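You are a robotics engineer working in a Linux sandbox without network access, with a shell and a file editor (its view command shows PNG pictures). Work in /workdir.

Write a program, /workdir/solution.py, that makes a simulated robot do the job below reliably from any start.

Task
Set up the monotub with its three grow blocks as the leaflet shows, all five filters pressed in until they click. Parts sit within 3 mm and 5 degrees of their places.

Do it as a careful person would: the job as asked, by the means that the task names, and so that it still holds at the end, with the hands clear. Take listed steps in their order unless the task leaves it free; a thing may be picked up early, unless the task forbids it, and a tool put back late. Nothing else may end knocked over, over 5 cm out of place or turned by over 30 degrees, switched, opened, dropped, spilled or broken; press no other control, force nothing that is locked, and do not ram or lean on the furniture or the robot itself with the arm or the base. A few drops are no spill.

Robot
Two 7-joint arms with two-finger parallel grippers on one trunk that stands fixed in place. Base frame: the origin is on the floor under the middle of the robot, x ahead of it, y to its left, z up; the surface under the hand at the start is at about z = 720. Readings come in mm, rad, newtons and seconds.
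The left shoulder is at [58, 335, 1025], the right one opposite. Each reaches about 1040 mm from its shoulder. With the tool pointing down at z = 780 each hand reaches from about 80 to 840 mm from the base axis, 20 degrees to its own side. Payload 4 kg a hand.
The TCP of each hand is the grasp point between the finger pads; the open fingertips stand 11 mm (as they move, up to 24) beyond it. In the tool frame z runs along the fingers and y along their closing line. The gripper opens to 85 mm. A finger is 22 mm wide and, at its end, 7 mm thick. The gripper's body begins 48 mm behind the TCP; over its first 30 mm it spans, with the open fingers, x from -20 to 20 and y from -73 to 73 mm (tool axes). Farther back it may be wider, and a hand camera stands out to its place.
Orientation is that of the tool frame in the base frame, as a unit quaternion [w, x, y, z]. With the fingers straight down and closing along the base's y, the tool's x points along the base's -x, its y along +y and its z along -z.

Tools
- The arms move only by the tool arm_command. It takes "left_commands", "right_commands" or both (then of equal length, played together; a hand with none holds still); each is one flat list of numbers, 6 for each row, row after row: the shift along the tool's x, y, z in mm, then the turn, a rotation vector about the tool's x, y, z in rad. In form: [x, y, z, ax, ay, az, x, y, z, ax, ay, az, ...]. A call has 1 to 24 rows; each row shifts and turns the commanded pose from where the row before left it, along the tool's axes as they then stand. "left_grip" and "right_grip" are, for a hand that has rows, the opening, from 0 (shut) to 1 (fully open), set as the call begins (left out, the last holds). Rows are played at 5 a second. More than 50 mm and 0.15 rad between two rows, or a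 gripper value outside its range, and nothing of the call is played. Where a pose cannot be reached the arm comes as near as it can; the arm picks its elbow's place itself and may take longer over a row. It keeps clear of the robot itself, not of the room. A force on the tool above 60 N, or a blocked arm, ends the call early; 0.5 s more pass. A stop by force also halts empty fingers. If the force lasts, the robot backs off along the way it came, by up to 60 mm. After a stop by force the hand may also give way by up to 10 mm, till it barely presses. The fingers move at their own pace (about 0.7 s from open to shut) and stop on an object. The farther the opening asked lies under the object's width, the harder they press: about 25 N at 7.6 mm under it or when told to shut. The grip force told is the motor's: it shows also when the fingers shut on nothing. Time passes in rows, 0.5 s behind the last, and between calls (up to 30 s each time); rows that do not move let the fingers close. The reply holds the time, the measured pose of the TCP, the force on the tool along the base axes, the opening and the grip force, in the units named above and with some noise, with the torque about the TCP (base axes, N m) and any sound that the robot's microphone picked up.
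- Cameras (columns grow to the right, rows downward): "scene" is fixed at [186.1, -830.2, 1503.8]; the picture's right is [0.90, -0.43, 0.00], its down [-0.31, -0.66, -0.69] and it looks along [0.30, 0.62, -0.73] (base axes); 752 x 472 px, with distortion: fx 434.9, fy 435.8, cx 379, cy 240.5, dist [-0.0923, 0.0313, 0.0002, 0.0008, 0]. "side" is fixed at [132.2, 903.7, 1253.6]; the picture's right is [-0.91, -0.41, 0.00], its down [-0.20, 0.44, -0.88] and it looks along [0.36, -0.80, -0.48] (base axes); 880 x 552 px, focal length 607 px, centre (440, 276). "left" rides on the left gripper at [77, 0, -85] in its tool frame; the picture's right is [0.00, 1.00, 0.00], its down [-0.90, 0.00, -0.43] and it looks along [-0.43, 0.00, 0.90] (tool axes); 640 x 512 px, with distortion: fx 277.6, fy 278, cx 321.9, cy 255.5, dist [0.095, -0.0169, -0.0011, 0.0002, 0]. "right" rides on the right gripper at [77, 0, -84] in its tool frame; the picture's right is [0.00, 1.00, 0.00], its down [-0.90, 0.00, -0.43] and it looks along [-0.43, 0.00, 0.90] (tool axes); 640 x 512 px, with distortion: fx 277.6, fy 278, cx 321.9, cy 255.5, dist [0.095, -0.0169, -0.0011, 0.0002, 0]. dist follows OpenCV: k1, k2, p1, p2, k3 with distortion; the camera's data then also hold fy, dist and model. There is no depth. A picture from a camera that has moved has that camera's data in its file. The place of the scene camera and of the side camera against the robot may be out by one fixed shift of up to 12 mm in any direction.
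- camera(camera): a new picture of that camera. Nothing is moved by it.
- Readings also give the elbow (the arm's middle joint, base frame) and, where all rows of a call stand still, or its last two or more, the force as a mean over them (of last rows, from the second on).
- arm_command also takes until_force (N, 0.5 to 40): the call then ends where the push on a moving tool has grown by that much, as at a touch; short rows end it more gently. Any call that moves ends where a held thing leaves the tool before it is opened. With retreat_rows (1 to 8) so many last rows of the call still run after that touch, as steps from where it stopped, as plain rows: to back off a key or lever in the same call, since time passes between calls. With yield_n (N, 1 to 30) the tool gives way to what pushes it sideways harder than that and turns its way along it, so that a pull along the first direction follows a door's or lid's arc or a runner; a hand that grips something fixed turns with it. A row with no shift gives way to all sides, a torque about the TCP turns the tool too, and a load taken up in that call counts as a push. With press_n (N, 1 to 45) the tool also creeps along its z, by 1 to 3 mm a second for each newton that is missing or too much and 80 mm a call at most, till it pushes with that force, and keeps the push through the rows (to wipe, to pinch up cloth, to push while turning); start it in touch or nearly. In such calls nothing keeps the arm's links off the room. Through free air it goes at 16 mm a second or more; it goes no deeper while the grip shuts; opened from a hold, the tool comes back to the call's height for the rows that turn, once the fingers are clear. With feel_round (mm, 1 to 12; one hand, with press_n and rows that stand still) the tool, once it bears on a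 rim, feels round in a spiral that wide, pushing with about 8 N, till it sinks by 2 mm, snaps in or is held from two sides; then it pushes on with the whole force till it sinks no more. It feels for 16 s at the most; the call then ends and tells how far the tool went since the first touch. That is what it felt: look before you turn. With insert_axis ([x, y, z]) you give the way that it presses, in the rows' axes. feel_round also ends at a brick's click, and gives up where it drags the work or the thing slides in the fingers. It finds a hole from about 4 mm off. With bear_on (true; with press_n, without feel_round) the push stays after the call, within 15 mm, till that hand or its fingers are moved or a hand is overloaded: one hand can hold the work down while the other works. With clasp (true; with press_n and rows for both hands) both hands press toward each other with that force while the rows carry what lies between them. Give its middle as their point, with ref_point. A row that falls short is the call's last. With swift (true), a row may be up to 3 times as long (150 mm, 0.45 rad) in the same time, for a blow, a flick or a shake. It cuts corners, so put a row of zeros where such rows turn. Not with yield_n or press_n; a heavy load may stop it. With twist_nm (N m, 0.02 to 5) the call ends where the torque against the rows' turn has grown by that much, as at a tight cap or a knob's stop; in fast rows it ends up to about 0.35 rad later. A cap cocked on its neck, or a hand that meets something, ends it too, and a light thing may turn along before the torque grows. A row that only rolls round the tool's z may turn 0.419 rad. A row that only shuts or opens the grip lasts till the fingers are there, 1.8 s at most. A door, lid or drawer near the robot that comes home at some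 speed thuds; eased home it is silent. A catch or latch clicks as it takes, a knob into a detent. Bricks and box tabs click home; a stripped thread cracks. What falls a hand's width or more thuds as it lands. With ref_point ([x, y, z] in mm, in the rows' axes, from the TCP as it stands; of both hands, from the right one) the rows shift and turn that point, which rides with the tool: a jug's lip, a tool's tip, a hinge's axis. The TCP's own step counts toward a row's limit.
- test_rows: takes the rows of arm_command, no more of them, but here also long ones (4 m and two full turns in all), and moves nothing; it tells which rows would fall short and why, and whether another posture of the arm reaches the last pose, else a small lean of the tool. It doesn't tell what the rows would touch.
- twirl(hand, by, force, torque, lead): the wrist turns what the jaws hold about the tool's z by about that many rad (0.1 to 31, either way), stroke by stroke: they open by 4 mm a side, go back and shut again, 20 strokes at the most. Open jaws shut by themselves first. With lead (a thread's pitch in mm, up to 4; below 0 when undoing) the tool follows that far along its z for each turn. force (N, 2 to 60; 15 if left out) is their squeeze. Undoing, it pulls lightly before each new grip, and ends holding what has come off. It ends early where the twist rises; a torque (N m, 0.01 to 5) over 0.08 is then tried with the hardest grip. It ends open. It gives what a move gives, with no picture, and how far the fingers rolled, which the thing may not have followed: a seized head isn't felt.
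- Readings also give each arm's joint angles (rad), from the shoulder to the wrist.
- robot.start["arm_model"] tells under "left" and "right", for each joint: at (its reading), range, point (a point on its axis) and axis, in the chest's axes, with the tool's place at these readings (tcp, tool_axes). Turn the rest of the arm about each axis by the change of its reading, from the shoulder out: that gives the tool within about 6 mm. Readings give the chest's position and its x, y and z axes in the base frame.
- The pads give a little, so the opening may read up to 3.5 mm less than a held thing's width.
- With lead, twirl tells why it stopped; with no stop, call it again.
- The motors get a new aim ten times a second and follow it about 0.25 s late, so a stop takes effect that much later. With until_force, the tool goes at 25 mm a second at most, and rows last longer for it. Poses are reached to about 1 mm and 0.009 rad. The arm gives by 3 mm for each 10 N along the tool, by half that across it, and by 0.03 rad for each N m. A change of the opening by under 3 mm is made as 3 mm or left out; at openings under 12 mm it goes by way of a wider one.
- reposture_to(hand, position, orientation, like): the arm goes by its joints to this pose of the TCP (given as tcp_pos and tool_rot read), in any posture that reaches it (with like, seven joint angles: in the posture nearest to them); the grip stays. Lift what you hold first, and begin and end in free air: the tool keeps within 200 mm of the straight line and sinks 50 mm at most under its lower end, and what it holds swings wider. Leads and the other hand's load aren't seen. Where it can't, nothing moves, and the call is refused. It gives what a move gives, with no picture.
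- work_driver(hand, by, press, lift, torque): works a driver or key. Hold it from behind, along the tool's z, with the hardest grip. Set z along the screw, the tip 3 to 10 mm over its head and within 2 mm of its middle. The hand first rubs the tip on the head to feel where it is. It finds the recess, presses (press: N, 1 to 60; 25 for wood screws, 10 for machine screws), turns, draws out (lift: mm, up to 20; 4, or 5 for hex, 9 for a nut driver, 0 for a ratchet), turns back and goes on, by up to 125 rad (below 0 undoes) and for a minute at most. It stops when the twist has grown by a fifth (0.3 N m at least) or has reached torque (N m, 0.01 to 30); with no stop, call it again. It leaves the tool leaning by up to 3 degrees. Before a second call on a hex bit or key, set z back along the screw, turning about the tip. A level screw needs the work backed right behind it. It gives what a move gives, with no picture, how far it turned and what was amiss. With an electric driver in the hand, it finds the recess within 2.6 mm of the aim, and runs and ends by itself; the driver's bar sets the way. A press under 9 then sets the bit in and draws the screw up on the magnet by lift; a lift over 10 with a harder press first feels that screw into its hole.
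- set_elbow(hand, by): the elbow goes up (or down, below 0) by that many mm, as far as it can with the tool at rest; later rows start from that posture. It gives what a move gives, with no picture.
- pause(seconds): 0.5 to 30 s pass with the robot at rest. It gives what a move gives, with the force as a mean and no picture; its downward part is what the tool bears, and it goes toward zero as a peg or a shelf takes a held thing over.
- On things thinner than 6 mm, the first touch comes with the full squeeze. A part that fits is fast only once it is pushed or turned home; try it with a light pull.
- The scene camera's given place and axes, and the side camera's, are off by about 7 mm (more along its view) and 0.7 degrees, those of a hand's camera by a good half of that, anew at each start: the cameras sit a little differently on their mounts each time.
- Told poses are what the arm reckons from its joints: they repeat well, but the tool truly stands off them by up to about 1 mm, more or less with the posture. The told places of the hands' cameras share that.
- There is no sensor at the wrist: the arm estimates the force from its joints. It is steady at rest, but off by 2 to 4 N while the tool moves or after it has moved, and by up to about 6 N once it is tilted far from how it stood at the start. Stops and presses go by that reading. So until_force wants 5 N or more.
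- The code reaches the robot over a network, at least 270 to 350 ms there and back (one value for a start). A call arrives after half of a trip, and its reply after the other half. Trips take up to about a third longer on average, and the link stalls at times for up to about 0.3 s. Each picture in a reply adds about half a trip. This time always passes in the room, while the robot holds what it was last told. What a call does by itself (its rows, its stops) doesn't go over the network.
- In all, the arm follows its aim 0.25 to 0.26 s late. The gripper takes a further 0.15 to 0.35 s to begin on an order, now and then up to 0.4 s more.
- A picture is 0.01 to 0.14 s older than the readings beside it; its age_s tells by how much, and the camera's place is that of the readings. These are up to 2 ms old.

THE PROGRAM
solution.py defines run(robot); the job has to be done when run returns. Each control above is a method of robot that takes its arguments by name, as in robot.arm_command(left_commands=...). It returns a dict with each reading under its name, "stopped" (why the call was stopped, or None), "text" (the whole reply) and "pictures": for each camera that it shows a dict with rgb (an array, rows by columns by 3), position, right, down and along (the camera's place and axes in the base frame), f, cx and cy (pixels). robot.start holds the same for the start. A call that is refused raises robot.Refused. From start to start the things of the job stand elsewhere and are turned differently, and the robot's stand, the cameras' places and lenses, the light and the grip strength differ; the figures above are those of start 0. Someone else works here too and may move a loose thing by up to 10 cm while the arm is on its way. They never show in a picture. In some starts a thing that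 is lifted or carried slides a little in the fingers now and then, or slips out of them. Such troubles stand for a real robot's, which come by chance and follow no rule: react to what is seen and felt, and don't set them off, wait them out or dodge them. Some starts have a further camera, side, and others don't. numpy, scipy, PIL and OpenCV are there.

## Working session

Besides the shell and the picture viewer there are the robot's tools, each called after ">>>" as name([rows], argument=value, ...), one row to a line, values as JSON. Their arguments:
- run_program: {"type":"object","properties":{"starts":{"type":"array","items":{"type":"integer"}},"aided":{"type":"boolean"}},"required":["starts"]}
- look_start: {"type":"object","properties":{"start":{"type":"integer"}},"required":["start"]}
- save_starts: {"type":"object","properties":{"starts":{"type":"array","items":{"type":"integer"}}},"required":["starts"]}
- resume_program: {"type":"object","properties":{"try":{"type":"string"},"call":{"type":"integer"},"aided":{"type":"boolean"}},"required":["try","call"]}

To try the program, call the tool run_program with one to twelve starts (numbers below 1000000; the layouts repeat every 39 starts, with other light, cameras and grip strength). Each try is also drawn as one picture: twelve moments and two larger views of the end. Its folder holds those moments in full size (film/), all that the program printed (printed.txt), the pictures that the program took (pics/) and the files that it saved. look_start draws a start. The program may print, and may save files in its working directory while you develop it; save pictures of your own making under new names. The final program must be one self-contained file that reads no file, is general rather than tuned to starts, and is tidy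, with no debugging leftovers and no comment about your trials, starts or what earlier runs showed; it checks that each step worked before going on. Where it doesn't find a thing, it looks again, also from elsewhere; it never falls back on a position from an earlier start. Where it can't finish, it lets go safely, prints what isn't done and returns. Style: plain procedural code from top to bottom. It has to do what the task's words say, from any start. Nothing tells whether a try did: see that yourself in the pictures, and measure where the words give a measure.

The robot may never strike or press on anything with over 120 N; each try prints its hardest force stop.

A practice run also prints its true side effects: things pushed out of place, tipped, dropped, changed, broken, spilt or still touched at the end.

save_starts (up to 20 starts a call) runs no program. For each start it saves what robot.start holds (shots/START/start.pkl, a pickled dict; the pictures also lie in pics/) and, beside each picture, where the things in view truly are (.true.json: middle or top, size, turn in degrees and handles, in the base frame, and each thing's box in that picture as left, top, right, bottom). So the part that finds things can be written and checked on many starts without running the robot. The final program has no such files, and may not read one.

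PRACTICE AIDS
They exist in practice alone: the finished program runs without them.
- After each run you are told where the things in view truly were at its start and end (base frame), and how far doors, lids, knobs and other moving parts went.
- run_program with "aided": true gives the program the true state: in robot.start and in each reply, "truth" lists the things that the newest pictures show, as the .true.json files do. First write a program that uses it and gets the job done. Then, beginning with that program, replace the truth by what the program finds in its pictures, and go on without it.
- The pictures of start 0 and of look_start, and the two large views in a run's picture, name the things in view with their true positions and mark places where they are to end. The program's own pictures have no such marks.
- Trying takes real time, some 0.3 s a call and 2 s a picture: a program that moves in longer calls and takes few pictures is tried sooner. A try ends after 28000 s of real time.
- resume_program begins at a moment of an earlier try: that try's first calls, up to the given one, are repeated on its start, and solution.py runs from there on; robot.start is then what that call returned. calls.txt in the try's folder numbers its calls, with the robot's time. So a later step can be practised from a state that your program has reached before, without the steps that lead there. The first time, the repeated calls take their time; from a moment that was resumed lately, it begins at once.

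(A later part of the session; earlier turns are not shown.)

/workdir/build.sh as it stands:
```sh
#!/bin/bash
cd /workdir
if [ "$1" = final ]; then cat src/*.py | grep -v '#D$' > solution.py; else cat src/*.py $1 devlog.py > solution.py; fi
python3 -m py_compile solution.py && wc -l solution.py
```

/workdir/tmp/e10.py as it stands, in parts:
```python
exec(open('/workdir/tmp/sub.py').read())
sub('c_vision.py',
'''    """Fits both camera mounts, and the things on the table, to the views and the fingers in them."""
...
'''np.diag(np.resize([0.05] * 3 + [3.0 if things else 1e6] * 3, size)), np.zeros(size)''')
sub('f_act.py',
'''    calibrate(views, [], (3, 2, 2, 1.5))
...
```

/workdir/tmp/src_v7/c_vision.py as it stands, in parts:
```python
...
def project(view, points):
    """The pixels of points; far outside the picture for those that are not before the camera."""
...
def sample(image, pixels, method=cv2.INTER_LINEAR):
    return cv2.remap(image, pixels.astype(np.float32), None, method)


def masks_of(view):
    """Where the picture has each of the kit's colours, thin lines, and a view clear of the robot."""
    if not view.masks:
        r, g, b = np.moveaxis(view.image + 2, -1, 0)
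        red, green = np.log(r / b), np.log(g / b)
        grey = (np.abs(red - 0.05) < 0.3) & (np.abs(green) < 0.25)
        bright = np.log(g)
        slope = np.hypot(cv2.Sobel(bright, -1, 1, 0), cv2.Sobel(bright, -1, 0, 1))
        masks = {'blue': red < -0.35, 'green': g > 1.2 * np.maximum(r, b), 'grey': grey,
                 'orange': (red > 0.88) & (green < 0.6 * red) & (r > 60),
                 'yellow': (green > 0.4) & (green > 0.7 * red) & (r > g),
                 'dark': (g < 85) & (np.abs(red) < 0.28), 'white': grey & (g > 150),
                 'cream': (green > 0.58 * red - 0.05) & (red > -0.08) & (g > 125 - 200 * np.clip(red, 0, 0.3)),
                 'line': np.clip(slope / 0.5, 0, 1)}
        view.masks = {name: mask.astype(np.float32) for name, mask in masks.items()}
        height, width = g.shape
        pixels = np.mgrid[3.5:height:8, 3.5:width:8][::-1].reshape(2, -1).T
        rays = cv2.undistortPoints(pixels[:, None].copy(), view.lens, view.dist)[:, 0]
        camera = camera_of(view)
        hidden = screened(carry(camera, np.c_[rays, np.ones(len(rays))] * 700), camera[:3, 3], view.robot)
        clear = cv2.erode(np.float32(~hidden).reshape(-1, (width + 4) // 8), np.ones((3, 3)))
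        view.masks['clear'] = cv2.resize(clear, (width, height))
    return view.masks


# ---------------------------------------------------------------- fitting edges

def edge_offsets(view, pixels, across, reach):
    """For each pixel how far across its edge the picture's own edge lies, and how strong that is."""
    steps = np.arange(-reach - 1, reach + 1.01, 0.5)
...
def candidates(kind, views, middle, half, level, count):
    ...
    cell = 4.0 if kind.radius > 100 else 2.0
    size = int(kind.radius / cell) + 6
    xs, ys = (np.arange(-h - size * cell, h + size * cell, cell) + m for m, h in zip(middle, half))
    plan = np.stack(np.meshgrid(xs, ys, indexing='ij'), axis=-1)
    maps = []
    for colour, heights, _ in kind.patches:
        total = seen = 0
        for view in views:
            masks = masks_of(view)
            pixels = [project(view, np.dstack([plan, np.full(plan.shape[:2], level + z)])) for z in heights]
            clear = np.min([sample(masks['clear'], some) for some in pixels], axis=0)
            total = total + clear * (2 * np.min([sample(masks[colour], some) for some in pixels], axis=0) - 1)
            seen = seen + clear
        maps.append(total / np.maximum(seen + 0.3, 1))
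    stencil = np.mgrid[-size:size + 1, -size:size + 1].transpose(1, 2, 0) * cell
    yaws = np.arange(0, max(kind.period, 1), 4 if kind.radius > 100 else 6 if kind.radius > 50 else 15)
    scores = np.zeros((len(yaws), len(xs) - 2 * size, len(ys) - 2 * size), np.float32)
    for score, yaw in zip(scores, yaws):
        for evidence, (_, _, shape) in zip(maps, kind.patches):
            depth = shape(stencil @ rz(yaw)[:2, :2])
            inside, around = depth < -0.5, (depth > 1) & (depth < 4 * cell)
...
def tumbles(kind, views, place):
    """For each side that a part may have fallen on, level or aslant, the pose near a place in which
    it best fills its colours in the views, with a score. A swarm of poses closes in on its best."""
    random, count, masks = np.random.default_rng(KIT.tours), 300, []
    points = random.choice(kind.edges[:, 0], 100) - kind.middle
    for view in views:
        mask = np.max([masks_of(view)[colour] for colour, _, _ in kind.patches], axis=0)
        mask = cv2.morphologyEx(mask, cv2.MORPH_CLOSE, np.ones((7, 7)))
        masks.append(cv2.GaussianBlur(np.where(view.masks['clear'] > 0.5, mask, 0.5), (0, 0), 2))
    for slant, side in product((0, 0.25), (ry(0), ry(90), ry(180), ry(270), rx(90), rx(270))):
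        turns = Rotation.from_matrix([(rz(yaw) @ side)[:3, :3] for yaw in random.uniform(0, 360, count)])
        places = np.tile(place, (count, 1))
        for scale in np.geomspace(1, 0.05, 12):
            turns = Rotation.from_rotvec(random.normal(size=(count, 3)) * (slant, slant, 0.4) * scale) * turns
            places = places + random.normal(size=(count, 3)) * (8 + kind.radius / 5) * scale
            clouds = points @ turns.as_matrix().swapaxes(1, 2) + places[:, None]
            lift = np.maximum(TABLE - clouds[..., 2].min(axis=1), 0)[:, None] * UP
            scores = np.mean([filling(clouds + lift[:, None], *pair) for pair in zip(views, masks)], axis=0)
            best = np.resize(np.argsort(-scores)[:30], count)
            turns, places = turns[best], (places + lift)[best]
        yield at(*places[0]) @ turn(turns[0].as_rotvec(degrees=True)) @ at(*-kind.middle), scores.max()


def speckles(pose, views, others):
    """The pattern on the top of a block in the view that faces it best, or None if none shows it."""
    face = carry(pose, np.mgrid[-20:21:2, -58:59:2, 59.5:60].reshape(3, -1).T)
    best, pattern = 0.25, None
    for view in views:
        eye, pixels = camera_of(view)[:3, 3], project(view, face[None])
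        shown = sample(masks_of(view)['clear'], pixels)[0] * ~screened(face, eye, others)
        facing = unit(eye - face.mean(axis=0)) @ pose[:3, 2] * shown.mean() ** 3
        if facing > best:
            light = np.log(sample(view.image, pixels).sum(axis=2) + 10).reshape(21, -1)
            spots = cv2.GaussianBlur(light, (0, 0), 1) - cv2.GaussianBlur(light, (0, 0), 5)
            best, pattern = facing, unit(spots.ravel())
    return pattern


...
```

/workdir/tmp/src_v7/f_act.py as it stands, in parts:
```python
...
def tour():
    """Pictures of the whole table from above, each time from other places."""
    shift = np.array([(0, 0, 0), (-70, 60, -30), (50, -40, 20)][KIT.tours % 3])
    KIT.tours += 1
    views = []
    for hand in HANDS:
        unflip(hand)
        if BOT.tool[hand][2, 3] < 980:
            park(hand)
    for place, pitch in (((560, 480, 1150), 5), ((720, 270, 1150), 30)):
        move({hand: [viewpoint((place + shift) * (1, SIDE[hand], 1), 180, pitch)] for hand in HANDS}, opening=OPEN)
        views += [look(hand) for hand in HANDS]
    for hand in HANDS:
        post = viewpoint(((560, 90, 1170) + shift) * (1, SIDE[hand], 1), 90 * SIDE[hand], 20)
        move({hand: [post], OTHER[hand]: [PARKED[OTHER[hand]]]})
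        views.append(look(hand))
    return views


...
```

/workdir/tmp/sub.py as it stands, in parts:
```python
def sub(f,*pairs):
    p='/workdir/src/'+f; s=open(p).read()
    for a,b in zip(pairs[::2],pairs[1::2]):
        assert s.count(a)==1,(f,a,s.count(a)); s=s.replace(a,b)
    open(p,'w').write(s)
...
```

View /workdir/tmp/a.png

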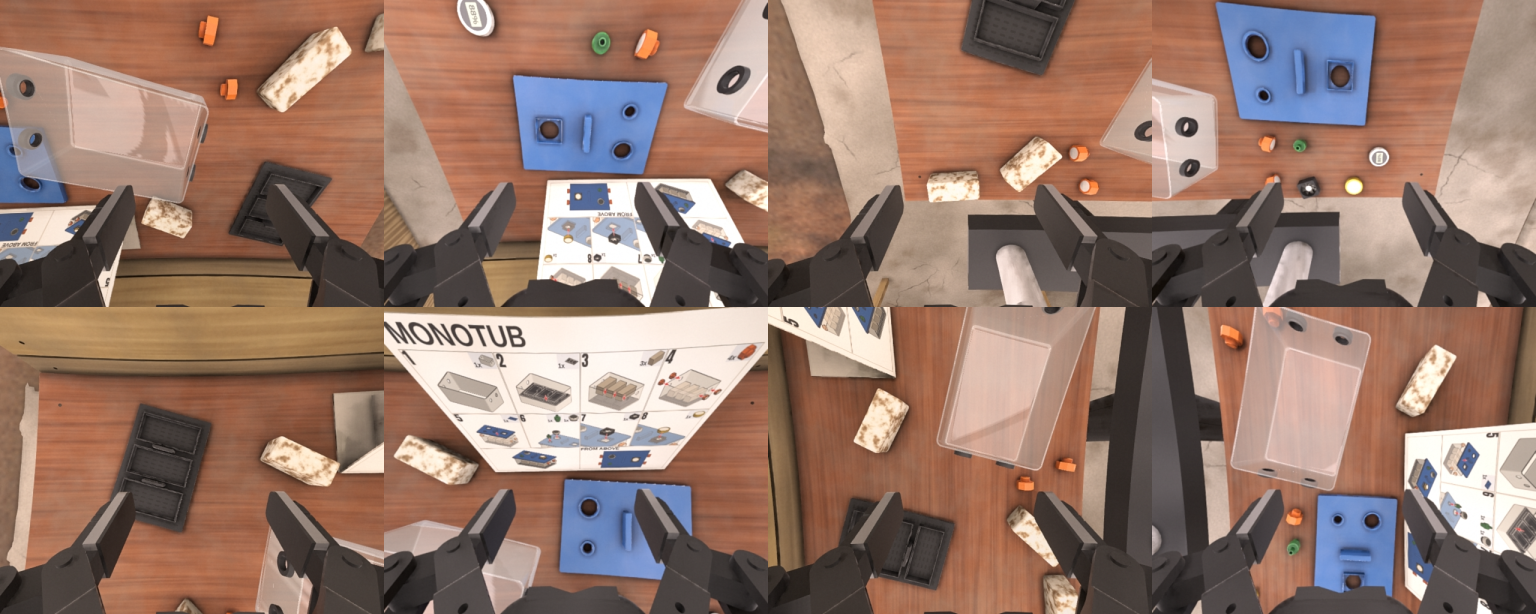

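```bash
cd /workdir && python3 - <<'E'
exec(open('/workdir/tmp/sub.py').read())
sub('f_act.py','''(((560, 480, 1150), 5), ((720, 270, 1150), 30)):''','''(((560, 480, 1150), 5), ((420, 340, 1120), 0), ((720, 270, 1150), 30)):''')
E
sed -i 's/if nm==.camera.\]\[:6\]/if nm=="camera"][:6 if int(d.split("\/")[-1][:3])<30 else 8]/' tmp/surv.py; cat src/e_plan.py; ./build.sh
```

```text
# ---------------------------------------------------------------- planning
# Each way of doing a thing has a cost, which is infinite where it cannot be done.
# A grip is a pose of the tool on a part, with the part's width between the pads.

def grips_of(width, tips, spot, yaws, pitches, rolls=(0,)):
    """The grips from above that put the fingertips at a height.

    With rolls the part may be taken askew, to reach farther: it comes straight as the fingers shut.
    """
    grips = []
    for yaw, pitch in product(yaws, pitches):
        tip, back = at(*spot, tips + 11 * abs(np.sin(np.radians(pitch)))), at(z=-fingertip(width))
        takes = [((roll / 5) ** 2, raised(tip, abs(roll) / 7) @ pointing(yaw, pitch, roll) @ back) for roll in rolls]
        grips.append(Record(cost=(pitch / 15) ** 2, width=width, tool=tip @ pointing(yaw, pitch) @ back, takes=takes))
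    return grips


def grid_grips():
    """The grips on a tab of the grid. The more the tool leans, the farther it grips from the wall it leans to."""
    return [grip for side, pitch in product((1, -1), range(9, 28, 3))
            for grip in grips_of(6, 21.5, (41.4, side * (12 - pitch)), [90 * side], [pitch], range(-24, 25, 4))]


def turning_grips(kind):
    """The grips from all sides, for a part that has fallen over."""
    grips = []
    for cost, width, line, depths in HANDLING[kind.name].pinches:
        for yaw, pitch, depth in product((0, 180), range(0, 360, 15), depths):
            tool = line @ pointing(yaw, pitch) @ at(z=depth - fingertip(width))
            if distances(carry(tool, gripper_skin(width + 8)), kind.solids).min() > 0:
                grips.append(Record(cost=cost + (8 - depth) / 2, width=width, tool=tool, takes=[(0, tool)]))
    return grips


def handling(grips, wider, looser, pinches=()):
    """A part's grips, how much wider than the part the fingers open to take it and to let it go,
    and its pinches: lines along the y axis of a frame, each with a cost, a width and depths."""
    return Record(grips=grips, wider=wider, looser=looser, pinches=pinches)


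def pinch(width, x, z):
    return [(0, width, at(x, 0, z), (8, 2, -3))]


HANDLING = {
    GRID.name: handling(grid_grips(), 24, 16),
    BLOCK.name: handling(grips_of(55, 36, (0, 0), (90,), range(-10, 31, 5), range(-12, 13, 4)), 15, 4.5,
                         [(abs(y) / 4, width, at(0, y, 29.75) @ across, (-8,))
                          for y in (-45, 0, 45) for width, across in ((55, rz(90)), (59.5, rx(90)))]),
    LID.name: handling(grips_of(14, 18.5, (0, 0), (90, -90), range(-15, 41, 5)), 26, 20),
    VENT.name: handling(grips_of(37, 10, (13, 0), (180, 0), range(-15, 16, 5)), 15, 13, pinch(37, 5, 18.5)),
    NOZZLE.name: handling(grips_of(30, 17, (0, 0), (0,), range(-15, 31, 5)), 20, 16, pinch(30, 0, 21)),
    GAUGE.name: handling(grips_of(50, 12.5, (0, 0), (0,), range(-10, 21, 5)), 18, 16, pinch(50, 0, 18.5)),
    FAN.name: handling(grips_of(50, 11, (0, 0), (0,), range(-10, 21, 5)), 18, 16, pinch(50, 0, 12)),
    CAP.name: handling(grips_of(49.5, 7, (0, 0), (0,), range(-10, 21, 5)), 18, 16, pinch(49.5, 0, 11.5))}
TABLETOP = [box(2000, 2000, 0, TABLE + 2)]
PARKED = {hand: at(380, 500 * SIDE[hand], 1020) @ pointing(180) for hand in HANDS}
EXIT = 45    # how far a tool is drawn out from a grip before it goes straight up
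NEARLY = 17    # how far before its seat a vent filter is lined up


def strain(hand, *poses):
    """How awkward the worst of these tool poses is for an arm."""
    worst = 0
    for pose in poses:
        tilt, line = angle_of(-pose[2, 2]), wrist_of(pose) - SHOULDER[hand]
        twist = abs((heading(pose[:3, 0]) - heading(line) + 180) % 360 - 180)
        if tilt > 63 or not NEAREST < norm(line) < FARTHEST or twist > 150:
            return np.inf
        forearm, fingers = (heading([way[:2] @ unit(line[:2]), -way[2]])
                            for way in (wrist_of(pose) - elbow_of(hand, pose), pose[:3, 2]))
        excesses = [max(norm(line) - 680, 320 - norm(line)) / 25, (twist - 90) / 30, (tilt - 30) / 4,
                    (abs(fingers - forearm - 57) - 50) / 6]
        worst = max(worst, np.square(np.maximum(excesses, 0)).sum() + max(-SIDE[hand] * pose[1, 3], 0) / 100)
    return worst


def nearness(points, solids, room, least):
    """The cost of points coming nearer to the solids than room; they must keep a least distance."""
    gap = distances(points, solids).min(initial=1e3)
    return np.inf if gap < least else (max(room - gap, 0) / 2) ** 2


def tightness(tool, opening, solids, room=8, least=1):
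    """The cost of the gripper coming nearer to the solids than it should."""
    axis = tool @ np.array([(20, 0, -70, 1), (0, 0, -240, 1)]).T
    solids = solids[(solids @ axis).max(axis=1).min(axis=1, initial=1e3) < 140]
    return nearness(carry(tool, gripper_skin(round(opening))), solids, room, least)


def arm_points(hand, pose):
    """Points along the forearm and the gripper."""
    return np.r_[np.linspace(elbow_of(hand, pose), wrist_of(pose), 8), np.linspace(wrist_of(pose), pose[:3, 3], 8),
                 carry(pose, [(65, 0, -100)])]


def crowding(hand, pose, other):
    """The cost of an arm coming near the other one, whose tool is at the pose other, on its way to a pose."""
    way = [shifted(pose, share * (PARKED[hand] - pose)[:3, 3]) for share in (0, 0.2, 0.4, 0.6)]
    points = np.concatenate([arm_points(hand, some) for some in way])
    gap = norm(points[:, None] - arm_points(OTHER[hand], other), axis=2).min()
    return np.inf if gap < 125 else (max(220 - gap, 0) / 30) ** 2


def cheapest(ways, further=lambda way: 0):
    """Of ways that have a cost the one that costs least with its further cost added, or None."""
    best = None
    for way in sorted(ways, key=lambda way: way.cost):
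        if way.cost >= (best.cost if best else np.inf):
            break
        way.cost += further(way)
        if way.cost < (best.cost if best else np.inf):
            best = way
    return best


def plan_exit(tool, pads, opening, load=np.zeros((0, 3))):
    """The best way to draw a tool and the points of its load out along the pads of a grip, so far that they can go
    straight up. It slants where they lie under something that juts out of the tub."""
    solids = solids_of(company(KIT.tub))

    def further(way):
        return max(tightness(shifted(tool, length * way.outward), opening, some)
                   + nearness(load + length * way.outward, some, 4, -4)
                   for length, some in ((15, solids), (30, solids), (EXIT, shadows(solids))))
    return cheapest([Record(cost=(slant / 20) ** 2, outward=way_out(pads, slant)) for slant in range(-60, 61, 20)],
                    further)


def plan_take(hand, thing, pose, grip):
    """The best way to take a thing at a pose with a grip. The fingers may just brush a loose neighbour."""
    placed = company(KIT.tub)
    firm, loose = np.r_[solids_of(placed), TABLETOP], solids_of(KIT.things, thing, *placed)
    ways = []
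    for like, (cost, tool) in product(thing.kind.likenesses, grip.takes):
        cost += strain(hand, pose @ like @ tool, raised(pose @ like @ tool, 30))
        cost += 100 * (pose @ like @ grip.tool)[2, 1] ** 2
        ways += [Record(cost=cost + more, like=like, tool=like @ tool, opening=grip.width + wider)
                 for more, wider in ((0, HANDLING[thing.kind.name].wider), (6, 6)) if grip.width > 20 or not more]

    def further(way):
        tool = pose @ way.tool
        cost = tightness(tool, way.opening, firm) + tightness(tool, way.opening, loose, least=-4)
        way.exit = cost < np.inf and plan_exit(tool, pose @ way.like @ grip.tool, way.opening,
                                               carry(pose, thing.kind.edges[:, 0]))
        return cost + way.exit.cost if way.exit else np.inf
    return cheapest(ways, further)


def plan_brace(hand, vent, pusher):
    """The best way for a hand to pinch a wall of the tub while the other pushes at a vent."""
    end = rz(heading(vent[:3, 0]))
    line = (inv(end) @ vent)[1, 3]
    spots = [(-143.5, y, 90, 0) for y in (-45, 0, 45)]
    spots += [(x, y, 0, 4) for x in (-100, -50, 0) for y in (-98.5, 98.5)]
    ways = []
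    for x, y, yaw, cost in spots:
        for grip in grips_of(3, 114, (x, y), (yaw, yaw + 180), range(-20, 41, 10)):
            tool = KIT.tub.pose @ end @ grip.tool
            ways.append(Record(cost=cost + grip.cost + ((y - line) / 45) ** 2 + strain(hand, tool, raised(tool, 40)),
                               tool=end @ grip.tool))
    solids = solids_of(KIT.things, KIT.tub)
    return cheapest(ways, lambda way: crowding(hand, KIT.tub.pose @ way.tool, pusher)
                    + tightness(KIT.tub.pose @ way.tool, 25, solids))


def parting(pose, tool, opening):
    """Where a tool that has set a block down leaning goes once it is open: so far outward that its
    inner fingertip has pushed the block, which slips inward as it comes upright, back to its pose."""
    local = inv(pose) @ tool
    side = np.sign(local[0, 2])
    tips = carry(local, [(x, y * opening / 2, fingertip(opening)) for x in (-11, 11) for y in (-1, 1)])
    return pose @ at(side * (-27.6 - np.sort(side * tips[:, 0])[1])) @ local


def plan_put(hand, thing, seats, grip, width):
    """The best way to bring a thing, with the tool at the pose grip on it, to one of some seats."""
    solids = np.r_[solids_of(KIT.things, thing), TABLETOP]
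    ways = []
    for seat, like in product(seats, thing.kind.likenesses):
        local = seat.local @ seat.lean @ like
        tool = seat.base.pose @ local @ grip
        opening = width + max(HANDLING[thing.kind.name].looser, 10 * (seat.base is KIT.table))
        ways.append(Record(cost=seat.cost + strain(hand, tool, raised(tool, seat.entry)),
                           seat=seat, local=local, opening=opening))

    def further(way):
        tool = way.seat.base.pose @ way.local @ grip
        if way.seat.by_wall:
            tool = parting(place_of(way.seat), tool, way.opening)
        cost = tightness(tool, way.opening, solids, 6)
        if thing.kind is VENT and way.seat.base is KIT.tub:
            stretch = norm(wrist_of(shifted(tool, NEARLY * place_of(way.seat)[:3, 0])) - SHOULDER[hand]) - FARTHEST
            way.brace = stretch < 5 and plan_brace(OTHER[hand], way.seat.local, tool)
            cost += way.brace.cost + (max(stretch + 12, 0) / 4) ** 2 if way.brace else np.inf
        return cost
    return cheapest(ways, further)


def plan_pull(thing, seats):
    """A way to pull the tub a little nearer, if a vent is almost out of reach and nothing lies in the way, or None."""
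    shift = -30 * place_of(seats[0])[:3, 0]
    loose = np.concatenate([carry(other.pose, other.kind.edges[:, 0]) for other in loose_ones()])
    if shift[0] > -20 or distances(loose - shift, solids_of([KIT.tub])).min() < 20:
        return None
    for hand, grip in product(HANDS, HANDLING[VENT.name].grips):
        put = plan_put(hand, thing, seats, grip.tool, grip.width)
        if put and put.cost < 18:
            return None
    braces = {hand: plan_brace(hand, seats[0].local, PARKED[OTHER[hand]]) for hand in HANDS}
    return cheapest(Record(cost=way.cost, hand=hand, tool=way.tool, shift=shift) for hand, way in braces.items() if way)


def plan_move(thing, pose, seats, grips=None):
    """The best way to bring a thing from a pose to one of some seats with one grip, unlike those that failed."""
    def further(way):
        way.take = plan_take(way.hand, thing, pose, way.grip)
        way.put = way.take and plan_put(way.hand, thing, seats, way.grip.tool, way.grip.width)
        if not way.put:
            return np.inf
        likenesses = [apart(tool, pose @ way.take.tool)[1] < 8 for hand, tool in thing.failed if hand == way.hand]
        return way.take.cost + way.put.cost + 4 * len(likenesses) + 8 * sum(likenesses)
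    return cheapest([Record(cost=grip.cost, hand=hand, grip=grip, thing=thing)
                     for hand, grip in product(HANDS, grips or HANDLING[thing.kind.name].grips)], further)


def seat_of(base, local, entry, cost=0.0, lean=np.eye(4), by_wall=False):
    """A place on a base, which a part comes down to from the height entry, leaning if need be."""
    return Record(base=base, local=local, entry=entry, cost=cost, lean=lean, by_wall=by_wall)


def place_of(seat):
    return seat.base.pose @ seat.local


def block_seats(x):
    """A block's seat in a pocket of the grid. Next to the tub's wall it leans inward, to leave room for the hand."""
    local, side = halfway(at(x, 0, 12), inv(KIT.tub.pose) @ KIT.grid.pose @ at(x, 0, 8)), np.sign(x)
    if not side:
        return [seat_of(KIT.tub, local, 125)]
    return [seat_of(KIT.tub, local, 125, lean / 3, at(1.5 * side) @ about((-24 * side, 0, 4), ry(-lean * side)), True)
            for lean in range(6, 12)]


def vent_seats(vent):
    """A filter's seat, also with the filter rolled about its stem, which lets the arm lean sideways."""
    return [seat_of(KIT.tub, vent, 40, 2 * abs(roll), about(VENT.middle, rx(roll))) for roll in (0, -20, 20)]


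def free_seats(thing, attitude=np.eye(4)):
    """Seats for a thing on the bare table among the other things, those handy for both arms first."""
    solids = solids_of(KIT.things, thing)
    points = carry(attitude, thing.kind.edges[:, 0] - thing.kind.middle)
    lean = at(z=-points[:, 2].min()) @ attitude @ at(*-thing.kind.middle)
    body = np.concatenate([points[::3] * (share, share, 0) + 2 * UP for share in (1, 0.7, 0.4)])
    upright = tilt_of(attitude) < 1
    places = product(range(340, 781, 40), range(-600, 601, 40))
    for x, y in sorted(places, key=lambda place: np.hypot(place[0] - 58, abs(place[1]) + 335)):
        for yaw in range(0, max(thing.kind.period, 1) if upright else 360, 30):
            points = carry(at(x, y, TABLE) @ rz(yaw), body)
            if distances(points, KIT.area).max() < 0 and distances(points, solids).min() > (20 if upright else 35):
                yield seat_of(KIT.table, at(x, y) @ rz(yaw), 15, np.hypot(x - 58, abs(y) + 335) / 50, lean)


def plan_relay(thing, seats):
    """A way to a free seat from which the thing can be brought on, or None."""
    ways = []
    for seat in islice(free_seats(thing), 150):
        way = plan_move(thing, thing.pose, [seat])
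        onward = way and plan_move(thing, place_of(seat), seats)
        if onward:
            way.cost += onward.cost
            ways.append(way)
        if len(ways) == 5:
            break
    return cheapest(ways)


def plan_turn(thing):
    """A way to set a fallen thing down upright, or so far over that it tips upright; failing that,
    on its side or at least in a handier place."""
    grips = [grip for grip in turning_grips(thing.kind)
             if any(plan_take(hand, thing, thing.pose, grip) for hand in HANDS)]
    leans = (0, 33, -33, 90, -90, 125, -125) if thing.kind is BLOCK else (0, 75, -75, 90, -90)
    for attitude in [ry(lean) for lean in leans] + [rx(90), rx(-90), ry(180)]:
        way = grips and plan_move(thing, thing.pose, list(islice(free_seats(thing, attitude), 100)), grips)
        if way:
            return way
    return None


def plan_step(things, seats):
    """The best way to bring one of some things to a seat, or else a step nearer to it."""
    ways = [plan_move(thing, thing.pose, seats) for thing in things]
    way = cheapest(filter(None, ways), lambda way: apart(way.thing.pose, place_of(way.put.seat))[0] / 30)
    for thing in things:
        way = way or (tilt_of(thing.pose) < 45 and plan_relay(thing, seats)) or plan_turn(thing)
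    return way


def cells_of(points):
    return np.int32(np.clip(points[:, :2] / 10 + (0, 100), 0, 199))


def terrain(floor, *but):
    """The heights of what stands on the table, widened by a margin, in cells of 10 mm.

    Behind the kit, where the leaflet leans, they rise as well.
    """
    behind = KIT.area[0, KIT.area[0, :, 0] > 0.3]
    beyond = (np.mgrid[0:2000:10, -1000:1000:10].transpose(1, 2, 0) @ behind[:, :2].T + behind[:, 3]).max(axis=2)
    heights = np.float32(TABLE + np.clip(1.4 * (beyond - 40), floor, 270))
    for thing in KIT.things:
        if not any(thing is other for other in but):
            points = carry(thing.pose, thing.kind.edges[:, 0])
            outline = cv2.convexHull(cells_of(points)[:, ::-1].copy())
            heights = np.maximum(heights, cv2.fillConvexPoly(0 * heights, outline, points[:, 2].max()))
    return cv2.dilate(heights, np.ones((7, 7)))


def headroom(heights, points):
    """How far the points stand above the terrain, less a margin."""
    return (points[:, 2] - heights[tuple(cells_of(points).T)]).min() - 22


def plan_detour(hand, pose, step):
    """A path that brings the held thing to a pose, round small things that it would knock away if it fell."""
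    thing, direct = BOT.held[hand], path_through(hand, [pose], step)
    small = np.reshape([other.pose[:2, 3] for other in loose_ones(VENT, NOZZLE, GAUGE, FAN, CAP)
                        if other is not thing], (-1, 2))
    aside = unit(np.cross(UP, (pose - direct[0])[:3, 3]))

    def vias(share):
        return [via for via in (shifted(direct[int(share * len(direct))], k * aside) for k in range(-240, 241, 30))
                if strain(hand, via, raised(via, (pose - via)[2, 3])) < 12
                and distances(via[None, :3, 3], KIT.area)[0] < -60]

    def risk(tool):
        held = tool @ inv(thing.grip)
        beside = np.insert(small, 2, carry(held, thing.kind.middle)[2], axis=1)
        return 1 + 15 * np.clip((55 - distances(beside, moved_solids(held, thing.kind.solids))) / 40, 0, 1).sum()
    routes = [()] + [(via,) for via in vias(0.5)] + list(product(vias(0.1), vias(0.7)))
    return min((path_through(hand, [*some, pose], step) for some in routes), key=lambda path: sum(map(risk, path)))


def posts_for(hand, target, place, heights):
    """The ways for a hand to have its camera at or above a place, with a target well in view."""
    posts = []
    for yaw, pitch in product(range(0, 360, 30), range(-30, 46, 15)):
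        tool = viewpoint(place, yaw, pitch)
        tool = raised(tool, max(-headroom(heights, carry(tool, gripper_skin(OPEN)[::7])), 0))
        x, y, z = unit(carry(inv(tool @ MOUNT), target))
        if z > 0.85 and y < 0.1:
            posts.append(Record(cost=strain(hand, tool) + (x / 0.2) ** 2 + (y / 0.2 + 0.5) ** 2, hand=hand, tool=tool))
    return posts


2026 solution.py
```

>>> run_program(starts=[217,219,220,221,222,223,224,225,226,227,228,229], aided=true)

```text
start 217: the program ran to its end; ended at 986 s after 454 calls; force stops 0; side effects: none; picture: runs/030_start217/film.png
truly, at the start (base frame, mm): monotub middle [479.0, -86.0, 785.0], turned 0.0 degrees; drain grid middle [721.0, 248.0, 740.0], turned 80.0 degrees; grow block middle [362.0, 425.0, 750.0], turned -16.0 degrees; grow block middle [403.0, 272.0, 750.0], turned -100.0 degrees; grow block middle [400.0, 164.0, 750.0], turned -87.0 degrees; monotub lid middle [628.0, -459.0, 740.0], turned -91.0 degrees; humidity gauge middle [427.0, -505.0, 733.0], turned -146.0 degrees; mist nozzle middle [364.0, -695.0, 742.0], turned -5.0 degrees; air fan middle [396.0, -605.0, 732.0], turned -71.0 degrees; vent filter middle [349.0, 50.0, 738.0], turned -24.0 degrees; vent filter middle [512.0, 73.0, 738.0], turned -49.0 degrees; vent filter middle [353.0, -275.0, 738.0], turned -50.0 degrees; vent filter middle [443.0, -428.0, 738.0], turned -38.0 degrees; fan filter middle [436.0, -333.0, 729.0], turned 72.0 degrees
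truly, at the end (base frame, mm): monotub middle [477.0, -87.0, 785.0], turned -1.0 degrees; drain grid middle [476.0, -86.0, 744.0], turned 0.0 degrees; grow block middle [394.0, -86.0, 762.0], turned 179.0 degrees; grow block middle [559.0, -87.0, 762.0], turned 179.0 degrees; grow block middle [477.0, -87.0, 762.0], turned 179.0 degrees; monotub lid middle [478.0, -87.0, 860.0], turned -1.0 degrees; humidity gauge middle [391.0, -44.0, 859.0], turned -100.0 degrees; mist nozzle middle [389.0, -136.0, 867.0], turned 72.0 degrees; air fan middle [563.0, -88.0, 866.0], turned -91.0 degrees; vent filter middle [320.0, -39.0, 812.0], turned -91.0 degrees; vent filter middle [636.0, -44.0, 812.0], turned -90.0 degrees; vent filter middle [319.0, -129.0, 812.0], turned -91.0 degrees; vent filter middle [635.0, -134.0, 812.0], turned -91.0 degrees; fan filter middle [563.0, -88.0, 881.0], turned 145.0 degrees
The monotub is set up.
cpu 122.3 calls 454

start 219: the simulator could not run this start; take another

start 220: the simulator could not run this start; take another

start 221: the program ran to its end; ended at 998 s after 454 calls; force stops 0; side effects: none; picture: runs/030_start221/film.png
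truly, at the start (base frame, mm): monotub middle [465.0, 35.0, 785.0], turned -96.0 degrees; drain grid middle [755.0, 261.0, 740.0], turned -11.0 degrees; grow block middle [525.0, 567.0, 750.0], turned 29.0 degrees; grow block middle [386.0, 448.0, 750.0], turned -98.0 degrees; grow block middle [410.0, 354.0, 750.0], turned -90.0 degrees; monotub lid middle [632.0, -361.0, 740.0], turned -91.0 degrees; humidity gauge middle [651.0, -26.0, 733.0], turned 11.0 degrees; mist nozzle middle [480.0, -474.0, 742.0], turned 162.0 degrees; air fan middle [362.0, -502.0, 732.0], turned -42.0 degrees; vent filter middle [376.0, 254.0, 738.0], turned -10.0 degrees; vent filter middle [478.0, 265.0, 738.0], turned -31.0 degrees; vent filter middle [362.0, -293.0, 738.0], turned -27.0 degrees; vent filter middle [437.0, -234.0, 738.0], turned -16.0 degrees; fan filter middle [538.0, -588.0, 729.0], turned 157.0 degrees
truly, at the end (base frame, mm): monotub middle [465.0, 35.0, 785.0], turned -96.0 degrees; drain grid middle [464.0, 36.0, 744.0], turned -97.0 degrees; grow block middle [457.0, -47.0, 762.0], turned 83.0 degrees; grow block middle [475.0, 117.0, 762.0], turned -96.0 degrees; grow block middle [465.0, 35.0, 762.0], turned -97.0 degrees; monotub lid middle [466.0, 35.0, 860.0], turned -96.0 degrees; humidity gauge middle [517.0, 118.0, 859.0], turned -27.0 degrees; mist nozzle middle [426.0, 127.0, 867.0], turned 156.0 degrees; air fan middle [458.0, -49.0, 866.0], turned 84.0 degrees; vent filter middle [438.0, 197.0, 812.0], turned -6.0 degrees; vent filter middle [527.0, 187.0, 812.0], turned 173.0 degrees; vent filter middle [403.0, -117.0, 812.0], turned 173.0 degrees; vent filter middle [493.0, -126.0, 812.0], turned 21.0 degrees; fan filter middle [458.0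, -49.0, 881.0], turned -87.0 degrees
The monotub is set up.
cpu 141.0 calls 454

start 222: the simulator could not run this start; take another

start 223: the simulator could not run this start; take another

start 224: the simulator could not run this start; take another

start 225: the simulator could not run this start; take another

start 226: the simulator could not run this start; take another

start 227: the simulator could not run this start; take another

start 228: the simulator could not run this start; take another

start 229: the program ran to its end; ended at 1020 s after 469 calls; force stops 0; side effects: none; picture: runs/030_start229/film.png
truly, at the start (base frame, mm): monotub middle [500.0, 0.0, 785.0], turned -90.0 degrees; drain grid middle [828.0, 145.0, 740.0], turned -11.0 degrees; grow block middle [527.0, 568.0, 750.0], turned -70.0 degrees; grow block middle [462.0, 404.0, 750.0], turned 95.0 degrees; grow block middle [681.0, 430.0, 750.0], turned 125.0 degrees; monotub lid middle [676.0, -360.0, 740.0], turned -90.0 degrees; humidity gauge middle [678.0, -122.0, 733.0], turned -173.0 degrees; mist nozzle middle [482.0, -338.0, 742.0], turned -109.0 degrees; air fan middle [509.0, -600.0, 732.0], turned -128.0 degrees; vent filter middle [426.0, 244.0, 738.0], turned -18.0 degrees; vent filter middle [631.0, 250.0, 738.0], turned -32.0 degrees; vent filter middle [411.0, -226.0, 738.0], turned -41.0 degrees; vent filter middle [508.0, -271.0, 738.0], turned -39.0 degrees; fan filter middle [404.0, -344.0, 729.0], turned 135.0 degrees; leaflet middle [905.0, -285.0, 853.0], turned -91.0 degrees
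truly, at the end (base frame, mm): monotub middle [501.0, 1.0, 785.0], turned -90.0 degrees; drain grid middle [502.0, 1.0, 744.0], turned 90.0 degrees; grow block middle [502.0, 84.0, 762.0], turned -90.0 degrees; grow block middle [501.0, 2.0, 762.0], turned 90.0 degrees; grow block middle [502.0, -81.0, 762.0], turned 90.0 degrees; monotub lid middle [501.0, 3.0, 860.0], turned -90.0 degrees; humidity gauge middle [544.0, 91.0, 859.0], turned -136.0 degrees; mist nozzle middle [451.0, 91.0, 867.0], turned -168.0 degrees; air fan middle [501.0, -82.0, 866.0], turned -90.0 degrees; vent filter middle [457.0, 159.0, 812.0], turned 177.0 degrees; vent filter middle [547.0, 159.0, 812.0], turned 180.0 degrees; vent filter middle [456.0, -157.0, 812.0], turned 2.0 degrees; vent filter middle [546.0, -157.0, 812.0], turned 179.0 degrees; fan filter middle [501.0, -82.0, 881.0], turned 138.0 degrees
Looking again, as the humidity gauge slipped out of the fingers.
The monotub is set up.
cpu 147.2 calls 469
```

```bash
cd /workdir; ls -d runs/030*; ls runs/030_start219 2>/dev/null | head; df -h /workdir | tail -1; du -sh runs; free -m; ps aux --sort=-%mem | head -5 | cut -c1-200; python3 tmp/judge.py 'runs/030*'
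```

```text
runs/030_start217
runs/030_start219
runs/030_start220
runs/030_start221
runs/030_start222
runs/030_start223
runs/030_start224
runs/030_start225
runs/030_start226
runs/030_start227
runs/030_start228
runs/030_start229
log.txt
pics
printed.txt
solution.py
/dev/vda        252G  8.7G   73G  11% /
6.9G	runs
               total        used        free      shared  buff/cache   available
Mem:            3984         373        3475          13         376        3611
Swap:              0           0           0
USER       PID %CPU %MEM    VSZ   RSS TTY      STAT START   TIME COMMAND
root         1  0.7  0.3  67700 14624 ?        S<Ll Dec27   4:35 /process_api --firecracker-init --addr 0.0.0.0:2024 --max-ws-buffer-size 32768 --block-local-connections --log-vsock-port 5002 --contro
agent    15403  0.0  0.1   7112  4224 ?        R    03:23   0:00 ps aux --sort=-%mem
agent    15405  0.0  0.0   7696  3428 ?        S    03:23   0:00 cut -c1-200
030_start217 takes 14 rises 5 stops 0 | G1.4 B0.7 B1.5 B0.0 V0.3 V0.8 V0.8 V1.1 L1.0 N0.6 H0.6 F0.5 C0.5Traceback (most recent call last):
  File "/workdir/tmp/judge.py", line 28, in <module>
    log=pickle.load(open(d+'/log.pkl','rb')); T={}
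                    ~~~~^^^^^^^^^^^^^^^^^^^
FileNotFoundError: [Errno 2] No such file or directory: 'runs/030_start219/log.pkl'
```

```bash
cd /workdir && for d in runs/030*; do echo $d $(ls $d | tr '\n' ' ') pics $(ls $d/pics 2>/dev/null | wc -l) "| $(tail -1 $d/log.txt | cut -c1-100) | $(cat $d/printed.txt | tail -2 | cut -c1-200)" $(stat -c %y $d/log.txt | cut -c12-19); done
```

```text
runs/030_start217 calls.txt film film.png log.pkl log.txt pics printed.txt solution.py pics 226 | 448 t973 LEVEL fan filter (0.6 0.0 0.0 | -0.0 0.0 3.1) 0.94 84 | The monotub is set up.
cpu 122.3 calls 454 03:21:55
runs/030_start219 log.txt pics printed.txt solution.py pics 24 | 14 t24 search drain grid ('(792.2 342.9 720.0 | 0.0 -0.0 151.5)', (0.51), (1.29), 914) |  02:58:50
runs/030_start220 log.txt pics printed.txt solution.py pics 24 | 14 t23 search fan filter ('(413.1 -564.9 720.0 | 0.0 0.0 -0.9)', (0.91), (1.68), 270) |  03:09:07
runs/030_start221 calls.txt film film.png log.pkl log.txt pics printed.txt solution.py pics 222 | 448 t986 LEVEL fan filter (-0.2 0.5 0.0 | -0.0 -0.0 -0.8) 0.95 84 | The monotub is set up.
cpu 141.0 calls 454 03:21:45
runs/030_start222 log.txt pics printed.txt solution.py pics 24 | 14 t23 search grow block ('(626.2 373.0 720.0 | -0.0 0.0 62.3)', (0.98), (1.7), 259) |  02:59:08
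runs/030_start223 log.txt pics printed.txt solution.py pics 24 | 14 t23 search drain grid ('(907.0 260.4 720.0 | -0.0 -0.0 164.6)', (0.62), (1.42), 882) |  02:58:46
runs/030_start224 log.txt pics printed.txt solution.py pics 24 | 14 t24 search drain grid ('(744.6 295.7 720.0 | -0.0 0.0 55.4)', (0.53), (1.31), 1206) |  02:58:56
runs/030_start225 log.txt pics printed.txt solution.py pics 24 | 14 t24 search vent filter ('(503.0 -223.9 720.0 | 0.0 -0.0 -101.4)', (0.8), (1.51), 409) |  03:08:43
runs/030_start226 log.txt pics printed.txt solution.py pics 24 | 14 t23 search vent filter ('(438.4 -254.5 720.0 | 0.0 0.0 -79.0)', (0.89), (1.6), 319) |  03:07:41
runs/030_start227 log.txt pics printed.txt solution.py pics 24 | 14 t23 search fan ('(689.0 -571.3 720.0 | 0.0 0.0 22.1)', (0.75), (1.46), 287) |  03:09:08
runs/030_start228 log.txt pics printed.txt solution.py pics 24 | 14 t23 search grow block ('(504.9 310.9 720.0 | 0.0 0.0 89.3)', (0.89), (1.58), 295) |  02:59:03
runs/030_start229 calls.txt film film.png log.pkl log.txt pics printed.txt solution.py pics 246 | 463 t1008 LEVEL fan filter (-0.8 -0.3 0.0 | -0.0 -0.0 0.5) 0.95 84 | The monotub is set up.
cpu 147.2 calls 469 03:22:13
```

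```bash
cd /workdir && OPENBLAS_NUM_THREADS=1 python3 -m cProfile -s cumtime tmp/mem.py runs/030_start221 | head -45 | cut -c1-150
```

```text
base 83
peak 427 now 309 cpu 44.383974517 8
[(0.82, 0.5), (0.9, 2.0), (0.75, 0.3), (0.92, 0.5), (0.94, 0.7), (0.88, 0.5), (0.86, 1.1), (0.95, 0.8), (0.95, 0.8), (0.82, 1.8), (0.8, 2.1), (0.89, 0
         6769017 function calls (6754185 primitive calls) in 45.053 seconds

   Ordered by: cumulative time

   ncalls  tottime  percall  cumtime  percall filename:lineno(function)
    380/1    0.005    0.000   45.055   45.055 {built-in method builtins.exec}
        1    0.009    0.009   45.055   45.055 mem.py:1(<module>)
        1    0.029    0.029   44.301   44.301 surv.py:5(replay)
        1    0.001    0.001   43.181   43.181 src:1528(first_survey)
        2    0.000    0.000   38.376   19.188 src:1504(find_all)
       14    0.037    0.003   38.369    2.741 src:838(search)
       14    1.075    0.077   25.406    1.815 src:672(candidates)
    35880   10.393    0.000   15.994    0.000 src:542(project)
      274    0.008    0.000   14.616    0.053 src:832(fit_thing)
      274    0.309    0.001   14.450    0.053 src:645(fit)
      473    7.388    0.016    7.388    0.016 {filter2D}
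     9326    0.120    0.000    7.384    0.001 src:638(seen_edges)
     8740    0.391    0.000    7.289    0.001 src:611(compare)
     9326    0.468    0.000    6.126    0.001 src:600(showing)
     9366    3.986    0.000    4.644    0.000 src:324(screened)
    26861    0.044    0.000    3.421    0.000 src:554(sample)
     8740    0.953    0.000    3.232    0.000 src:585(edge_offsets)
    36021    2.745    0.000    2.758    0.000 src:83(carry)
        3    0.077    0.026    2.726    0.909 src:765(calibrate)
    26861    2.611    0.000    2.611    0.000 {remap}
    94434    2.167    0.000    2.167    0.000 {method 'reduce' of 'numpy.ufunc' objects}
     8740    0.095    0.000    1.877    0.000 {built-in method builtins.sum}
    34960    0.352    0.000    1.783    0.000 src:590(<genexpr>)
       56    0.004    0.000    1.620    0.029 __init__.py:1(<module>)
    71846    0.615    0.000    1.358    0.000 _linalg.py:557(inv)
    90557    0.362    0.000    1.319    0.000 numeric.py:1482(moveaxis)
      300    1.237    0.004    1.245    0.004 _shape_base_impl.py:676(dstack)
    18222    0.354    0.000    1.168    0.000 numeric.py:1556(cross)
    26783    0.286    0.000    0.988    0.000 _linalg.py:2623(norm)
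     9398    0.143    0.000    0.974    0.000 src:622(levers)
    25591    0.936    0.000    0.936    0.000 src:288(moved_edges)
   137530    0.891    0.000    0.891    0.000 {method 'astype' of 'numpy.ndarray' objects}
    44890    0.103    0.000    0.822    0.000 fromnumeric.py:2241(clip)
   182404    0.513    0.000    0.797    0.000 numeric.py:1420(normalize_axis_tuple)
        2    0.005    0.002    0.775    0.387 src:754(find_pads)
        6    0.055    0.009    0.763    0.127 src:760(<genexpr>)
    35976    0.709    0.000    0.748    0.000 shape_base.py:380(stack)
```

```bash
cd /workdir && python3 - <<'E'
exec(open('/workdir/tmp/sub.py').read())
sub('c_vision.py','''    """Where the picture has each of the kit's colours, thin lines, and a view clear of the robot."""''',
'''    """Where the picture has each of the kit's colours, thin lines, and a view clear of the robot, from 0 to 255."""''')
sub('c_vision.py','''{name: mask.astype(np.float32) for name, mask in masks.items()}''','''{name: np.uint8(255 * mask) for name, mask in masks.items()}''')
sub('c_vision.py','''clear = cv2.erode(np.float32(~hidden).reshape(-1, (width + 4) // 8), np.ones((3, 3)))''','''clear = cv2.erode(np.uint8(255 * ~hidden).reshape(-1, (width + 4) // 8), np.ones((3, 3)))''')
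sub('c_vision.py','''        view.masks['clear'] = cv2.resize(clear, (width, height))
    return view.masks
''','''        view.masks['clear'] = cv2.resize(clear, (width, height))
    return view.masks


def masked(view, name, pixels):
    """A mask of a view at some pixels, from 0 to 1."""
    return sample(masks_of(view)[name], pixels) / np.float32(255)
''')
sub('c_vision.py','''            masks = masks_of(view)
            pixels = [project(view, np.dstack([plan, np.full(plan.shape[:2], level + z)])) for z in heights]
            clear = np.min([sample(masks['clear'], some) for some in pixels], axis=0)
            total = total + clear * (2 * np.min([sample(masks[colour], some) for some in pixels], axis=0) - 1)
''','''            pixels = [project(view, np.insert(plan, 2, level + z, axis=2)) for z in heights]
            clear = np.min([masked(view, 'clear', some) for some in pixels], axis=0)
            total = total + clear * (2 * np.min([masked(view, colour, some) for some in pixels], axis=0) - 1)
''')
sub('c_vision.py','''        mask = cv2.morphologyEx(mask, cv2.MORPH_CLOSE, np.ones((7, 7)))
        masks.append(cv2.GaussianBlur(np.where(view.masks['clear'] > 0.5, mask, 0.5), (0, 0), 2))''','''        mask = cv2.morphologyEx(mask, cv2.MORPH_CLOSE, np.ones((7, 7))) / np.float32(255)
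        masks.append(cv2.GaussianBlur(np.where(view.masks['clear'] > 127, mask, 0.5), (0, 0), 2))''')
sub('c_vision.py','''sample(masks_of(view)['clear'], pixels)[0]''','''masked(view, 'clear', pixels)[0]''')
E
grep -n "masks" src/*.py | cut -c1-140; OPENBLAS_NUM_THREADS=1 python3 tmp/mem.py runs/030_start221; python3 -c "
import numpy as np; print(np.__version__, (np.uint8([3])/np.float32(255)).dtype, np.where(np.array([True]),np.float32([1]),0.5).dtype)"
```

```text
src/c_vision.py:29:                  image=image * np.float32(BOT.gain[hand]), robot=np.r_[own, arm_solids(OTHER[hand])], masks={})
src/c_vision.py:56:def masks_of(view):
src/c_vision.py:58:    if not view.masks:
src/c_vision.py:64:        masks = {'blue': red < -0.35, 'green': g > 1.2 * np.maximum(r, b), 'grey': grey,
src/c_vision.py:70:        view.masks = {name: np.uint8(255 * mask) for name, mask in masks.items()}
src/c_vision.py:77:        view.masks['clear'] = cv2.resize(clear, (width, height))
src/c_vision.py:78:    return view.masks
src/c_vision.py:83:    return sample(masks_of(view)[name], pixels) / np.float32(255)
src/c_vision.py:219:    random, count, masks = np.random.default_rng(KIT.tours), 300, []
src/c_vision.py:222:        mask = np.max([masks_of(view)[colour] for colour, _, _ in kind.patches], axis=0)
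src/c_vision.py:224:        masks.append(cv2.GaussianBlur(np.where(view.masks['clear'] > 127, mask, 0.5), (0, 0), 2))
src/c_vision.py:233:            scores = np.mean([filling(clouds + lift[:, None], *pair) for pair in zip(views, masks)], axis=0)
base 80
peak 345 now 222 cpu 41.112075962999995 8
[(0.82, 0.5), (0.9, 2.0), (0.75, 0.3), (0.92, 0.5), (0.94, 0.7), (0.88, 0.5), (0.86, 1.1), (0.95, 0.8), (0.95, 0.8), (0.82, 1.8), (0.8, 2.1), (0.89, 0.5), (0.79, 1.2), (0.89, 1.7)]
2.3.5 float32 float32
```

```bash
cd /workdir && ./build.sh && rm -rf runs/030_start219 runs/030_start220 runs/030_start22[2-8]; python3 tmp/judge.py 'runs/030*'; grep -h "UNSURE" runs/030*/log.txt; (for i in $(seq 1 60); do free -m | awk '/Mem/{print $3}'; sleep 10; done > tmp/memlog.txt &) 
```

```text
2030 solution.py
030_start217 takes 14 rises 5 stops 0 | G1.4 B0.7 B1.5 B0.0 V0.3 V0.8 V0.8 V1.1 L1.0 N0.6 H0.6 F0.5 C0.5
030_start221 takes 13 rises 19 stops 1 | G1.4 B0.6 B1.4 B0.0 V1.2 V0.8 V0.8 V0.9 L1.0 N0.9 H0.1 F1.0 C1.0
      ['0:UNFLIP left [ 2.36 -0.82 1.45 1.66 0.81 1.6 2.21]']
030_start229 takes 14 rises 1 stops 0 | G1.0 B1.1 B1.0 B1.1 V1.0 V1.0 V0.0 V0.0 L2.0 N0.0 H1.0 F0.0 C0.0
      ['361:SETBACK the humidity gauge slipped out of the fing']
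14 t23 UNSURE []
17 t34 UNSURE []
14 t23 UNSURE []
```

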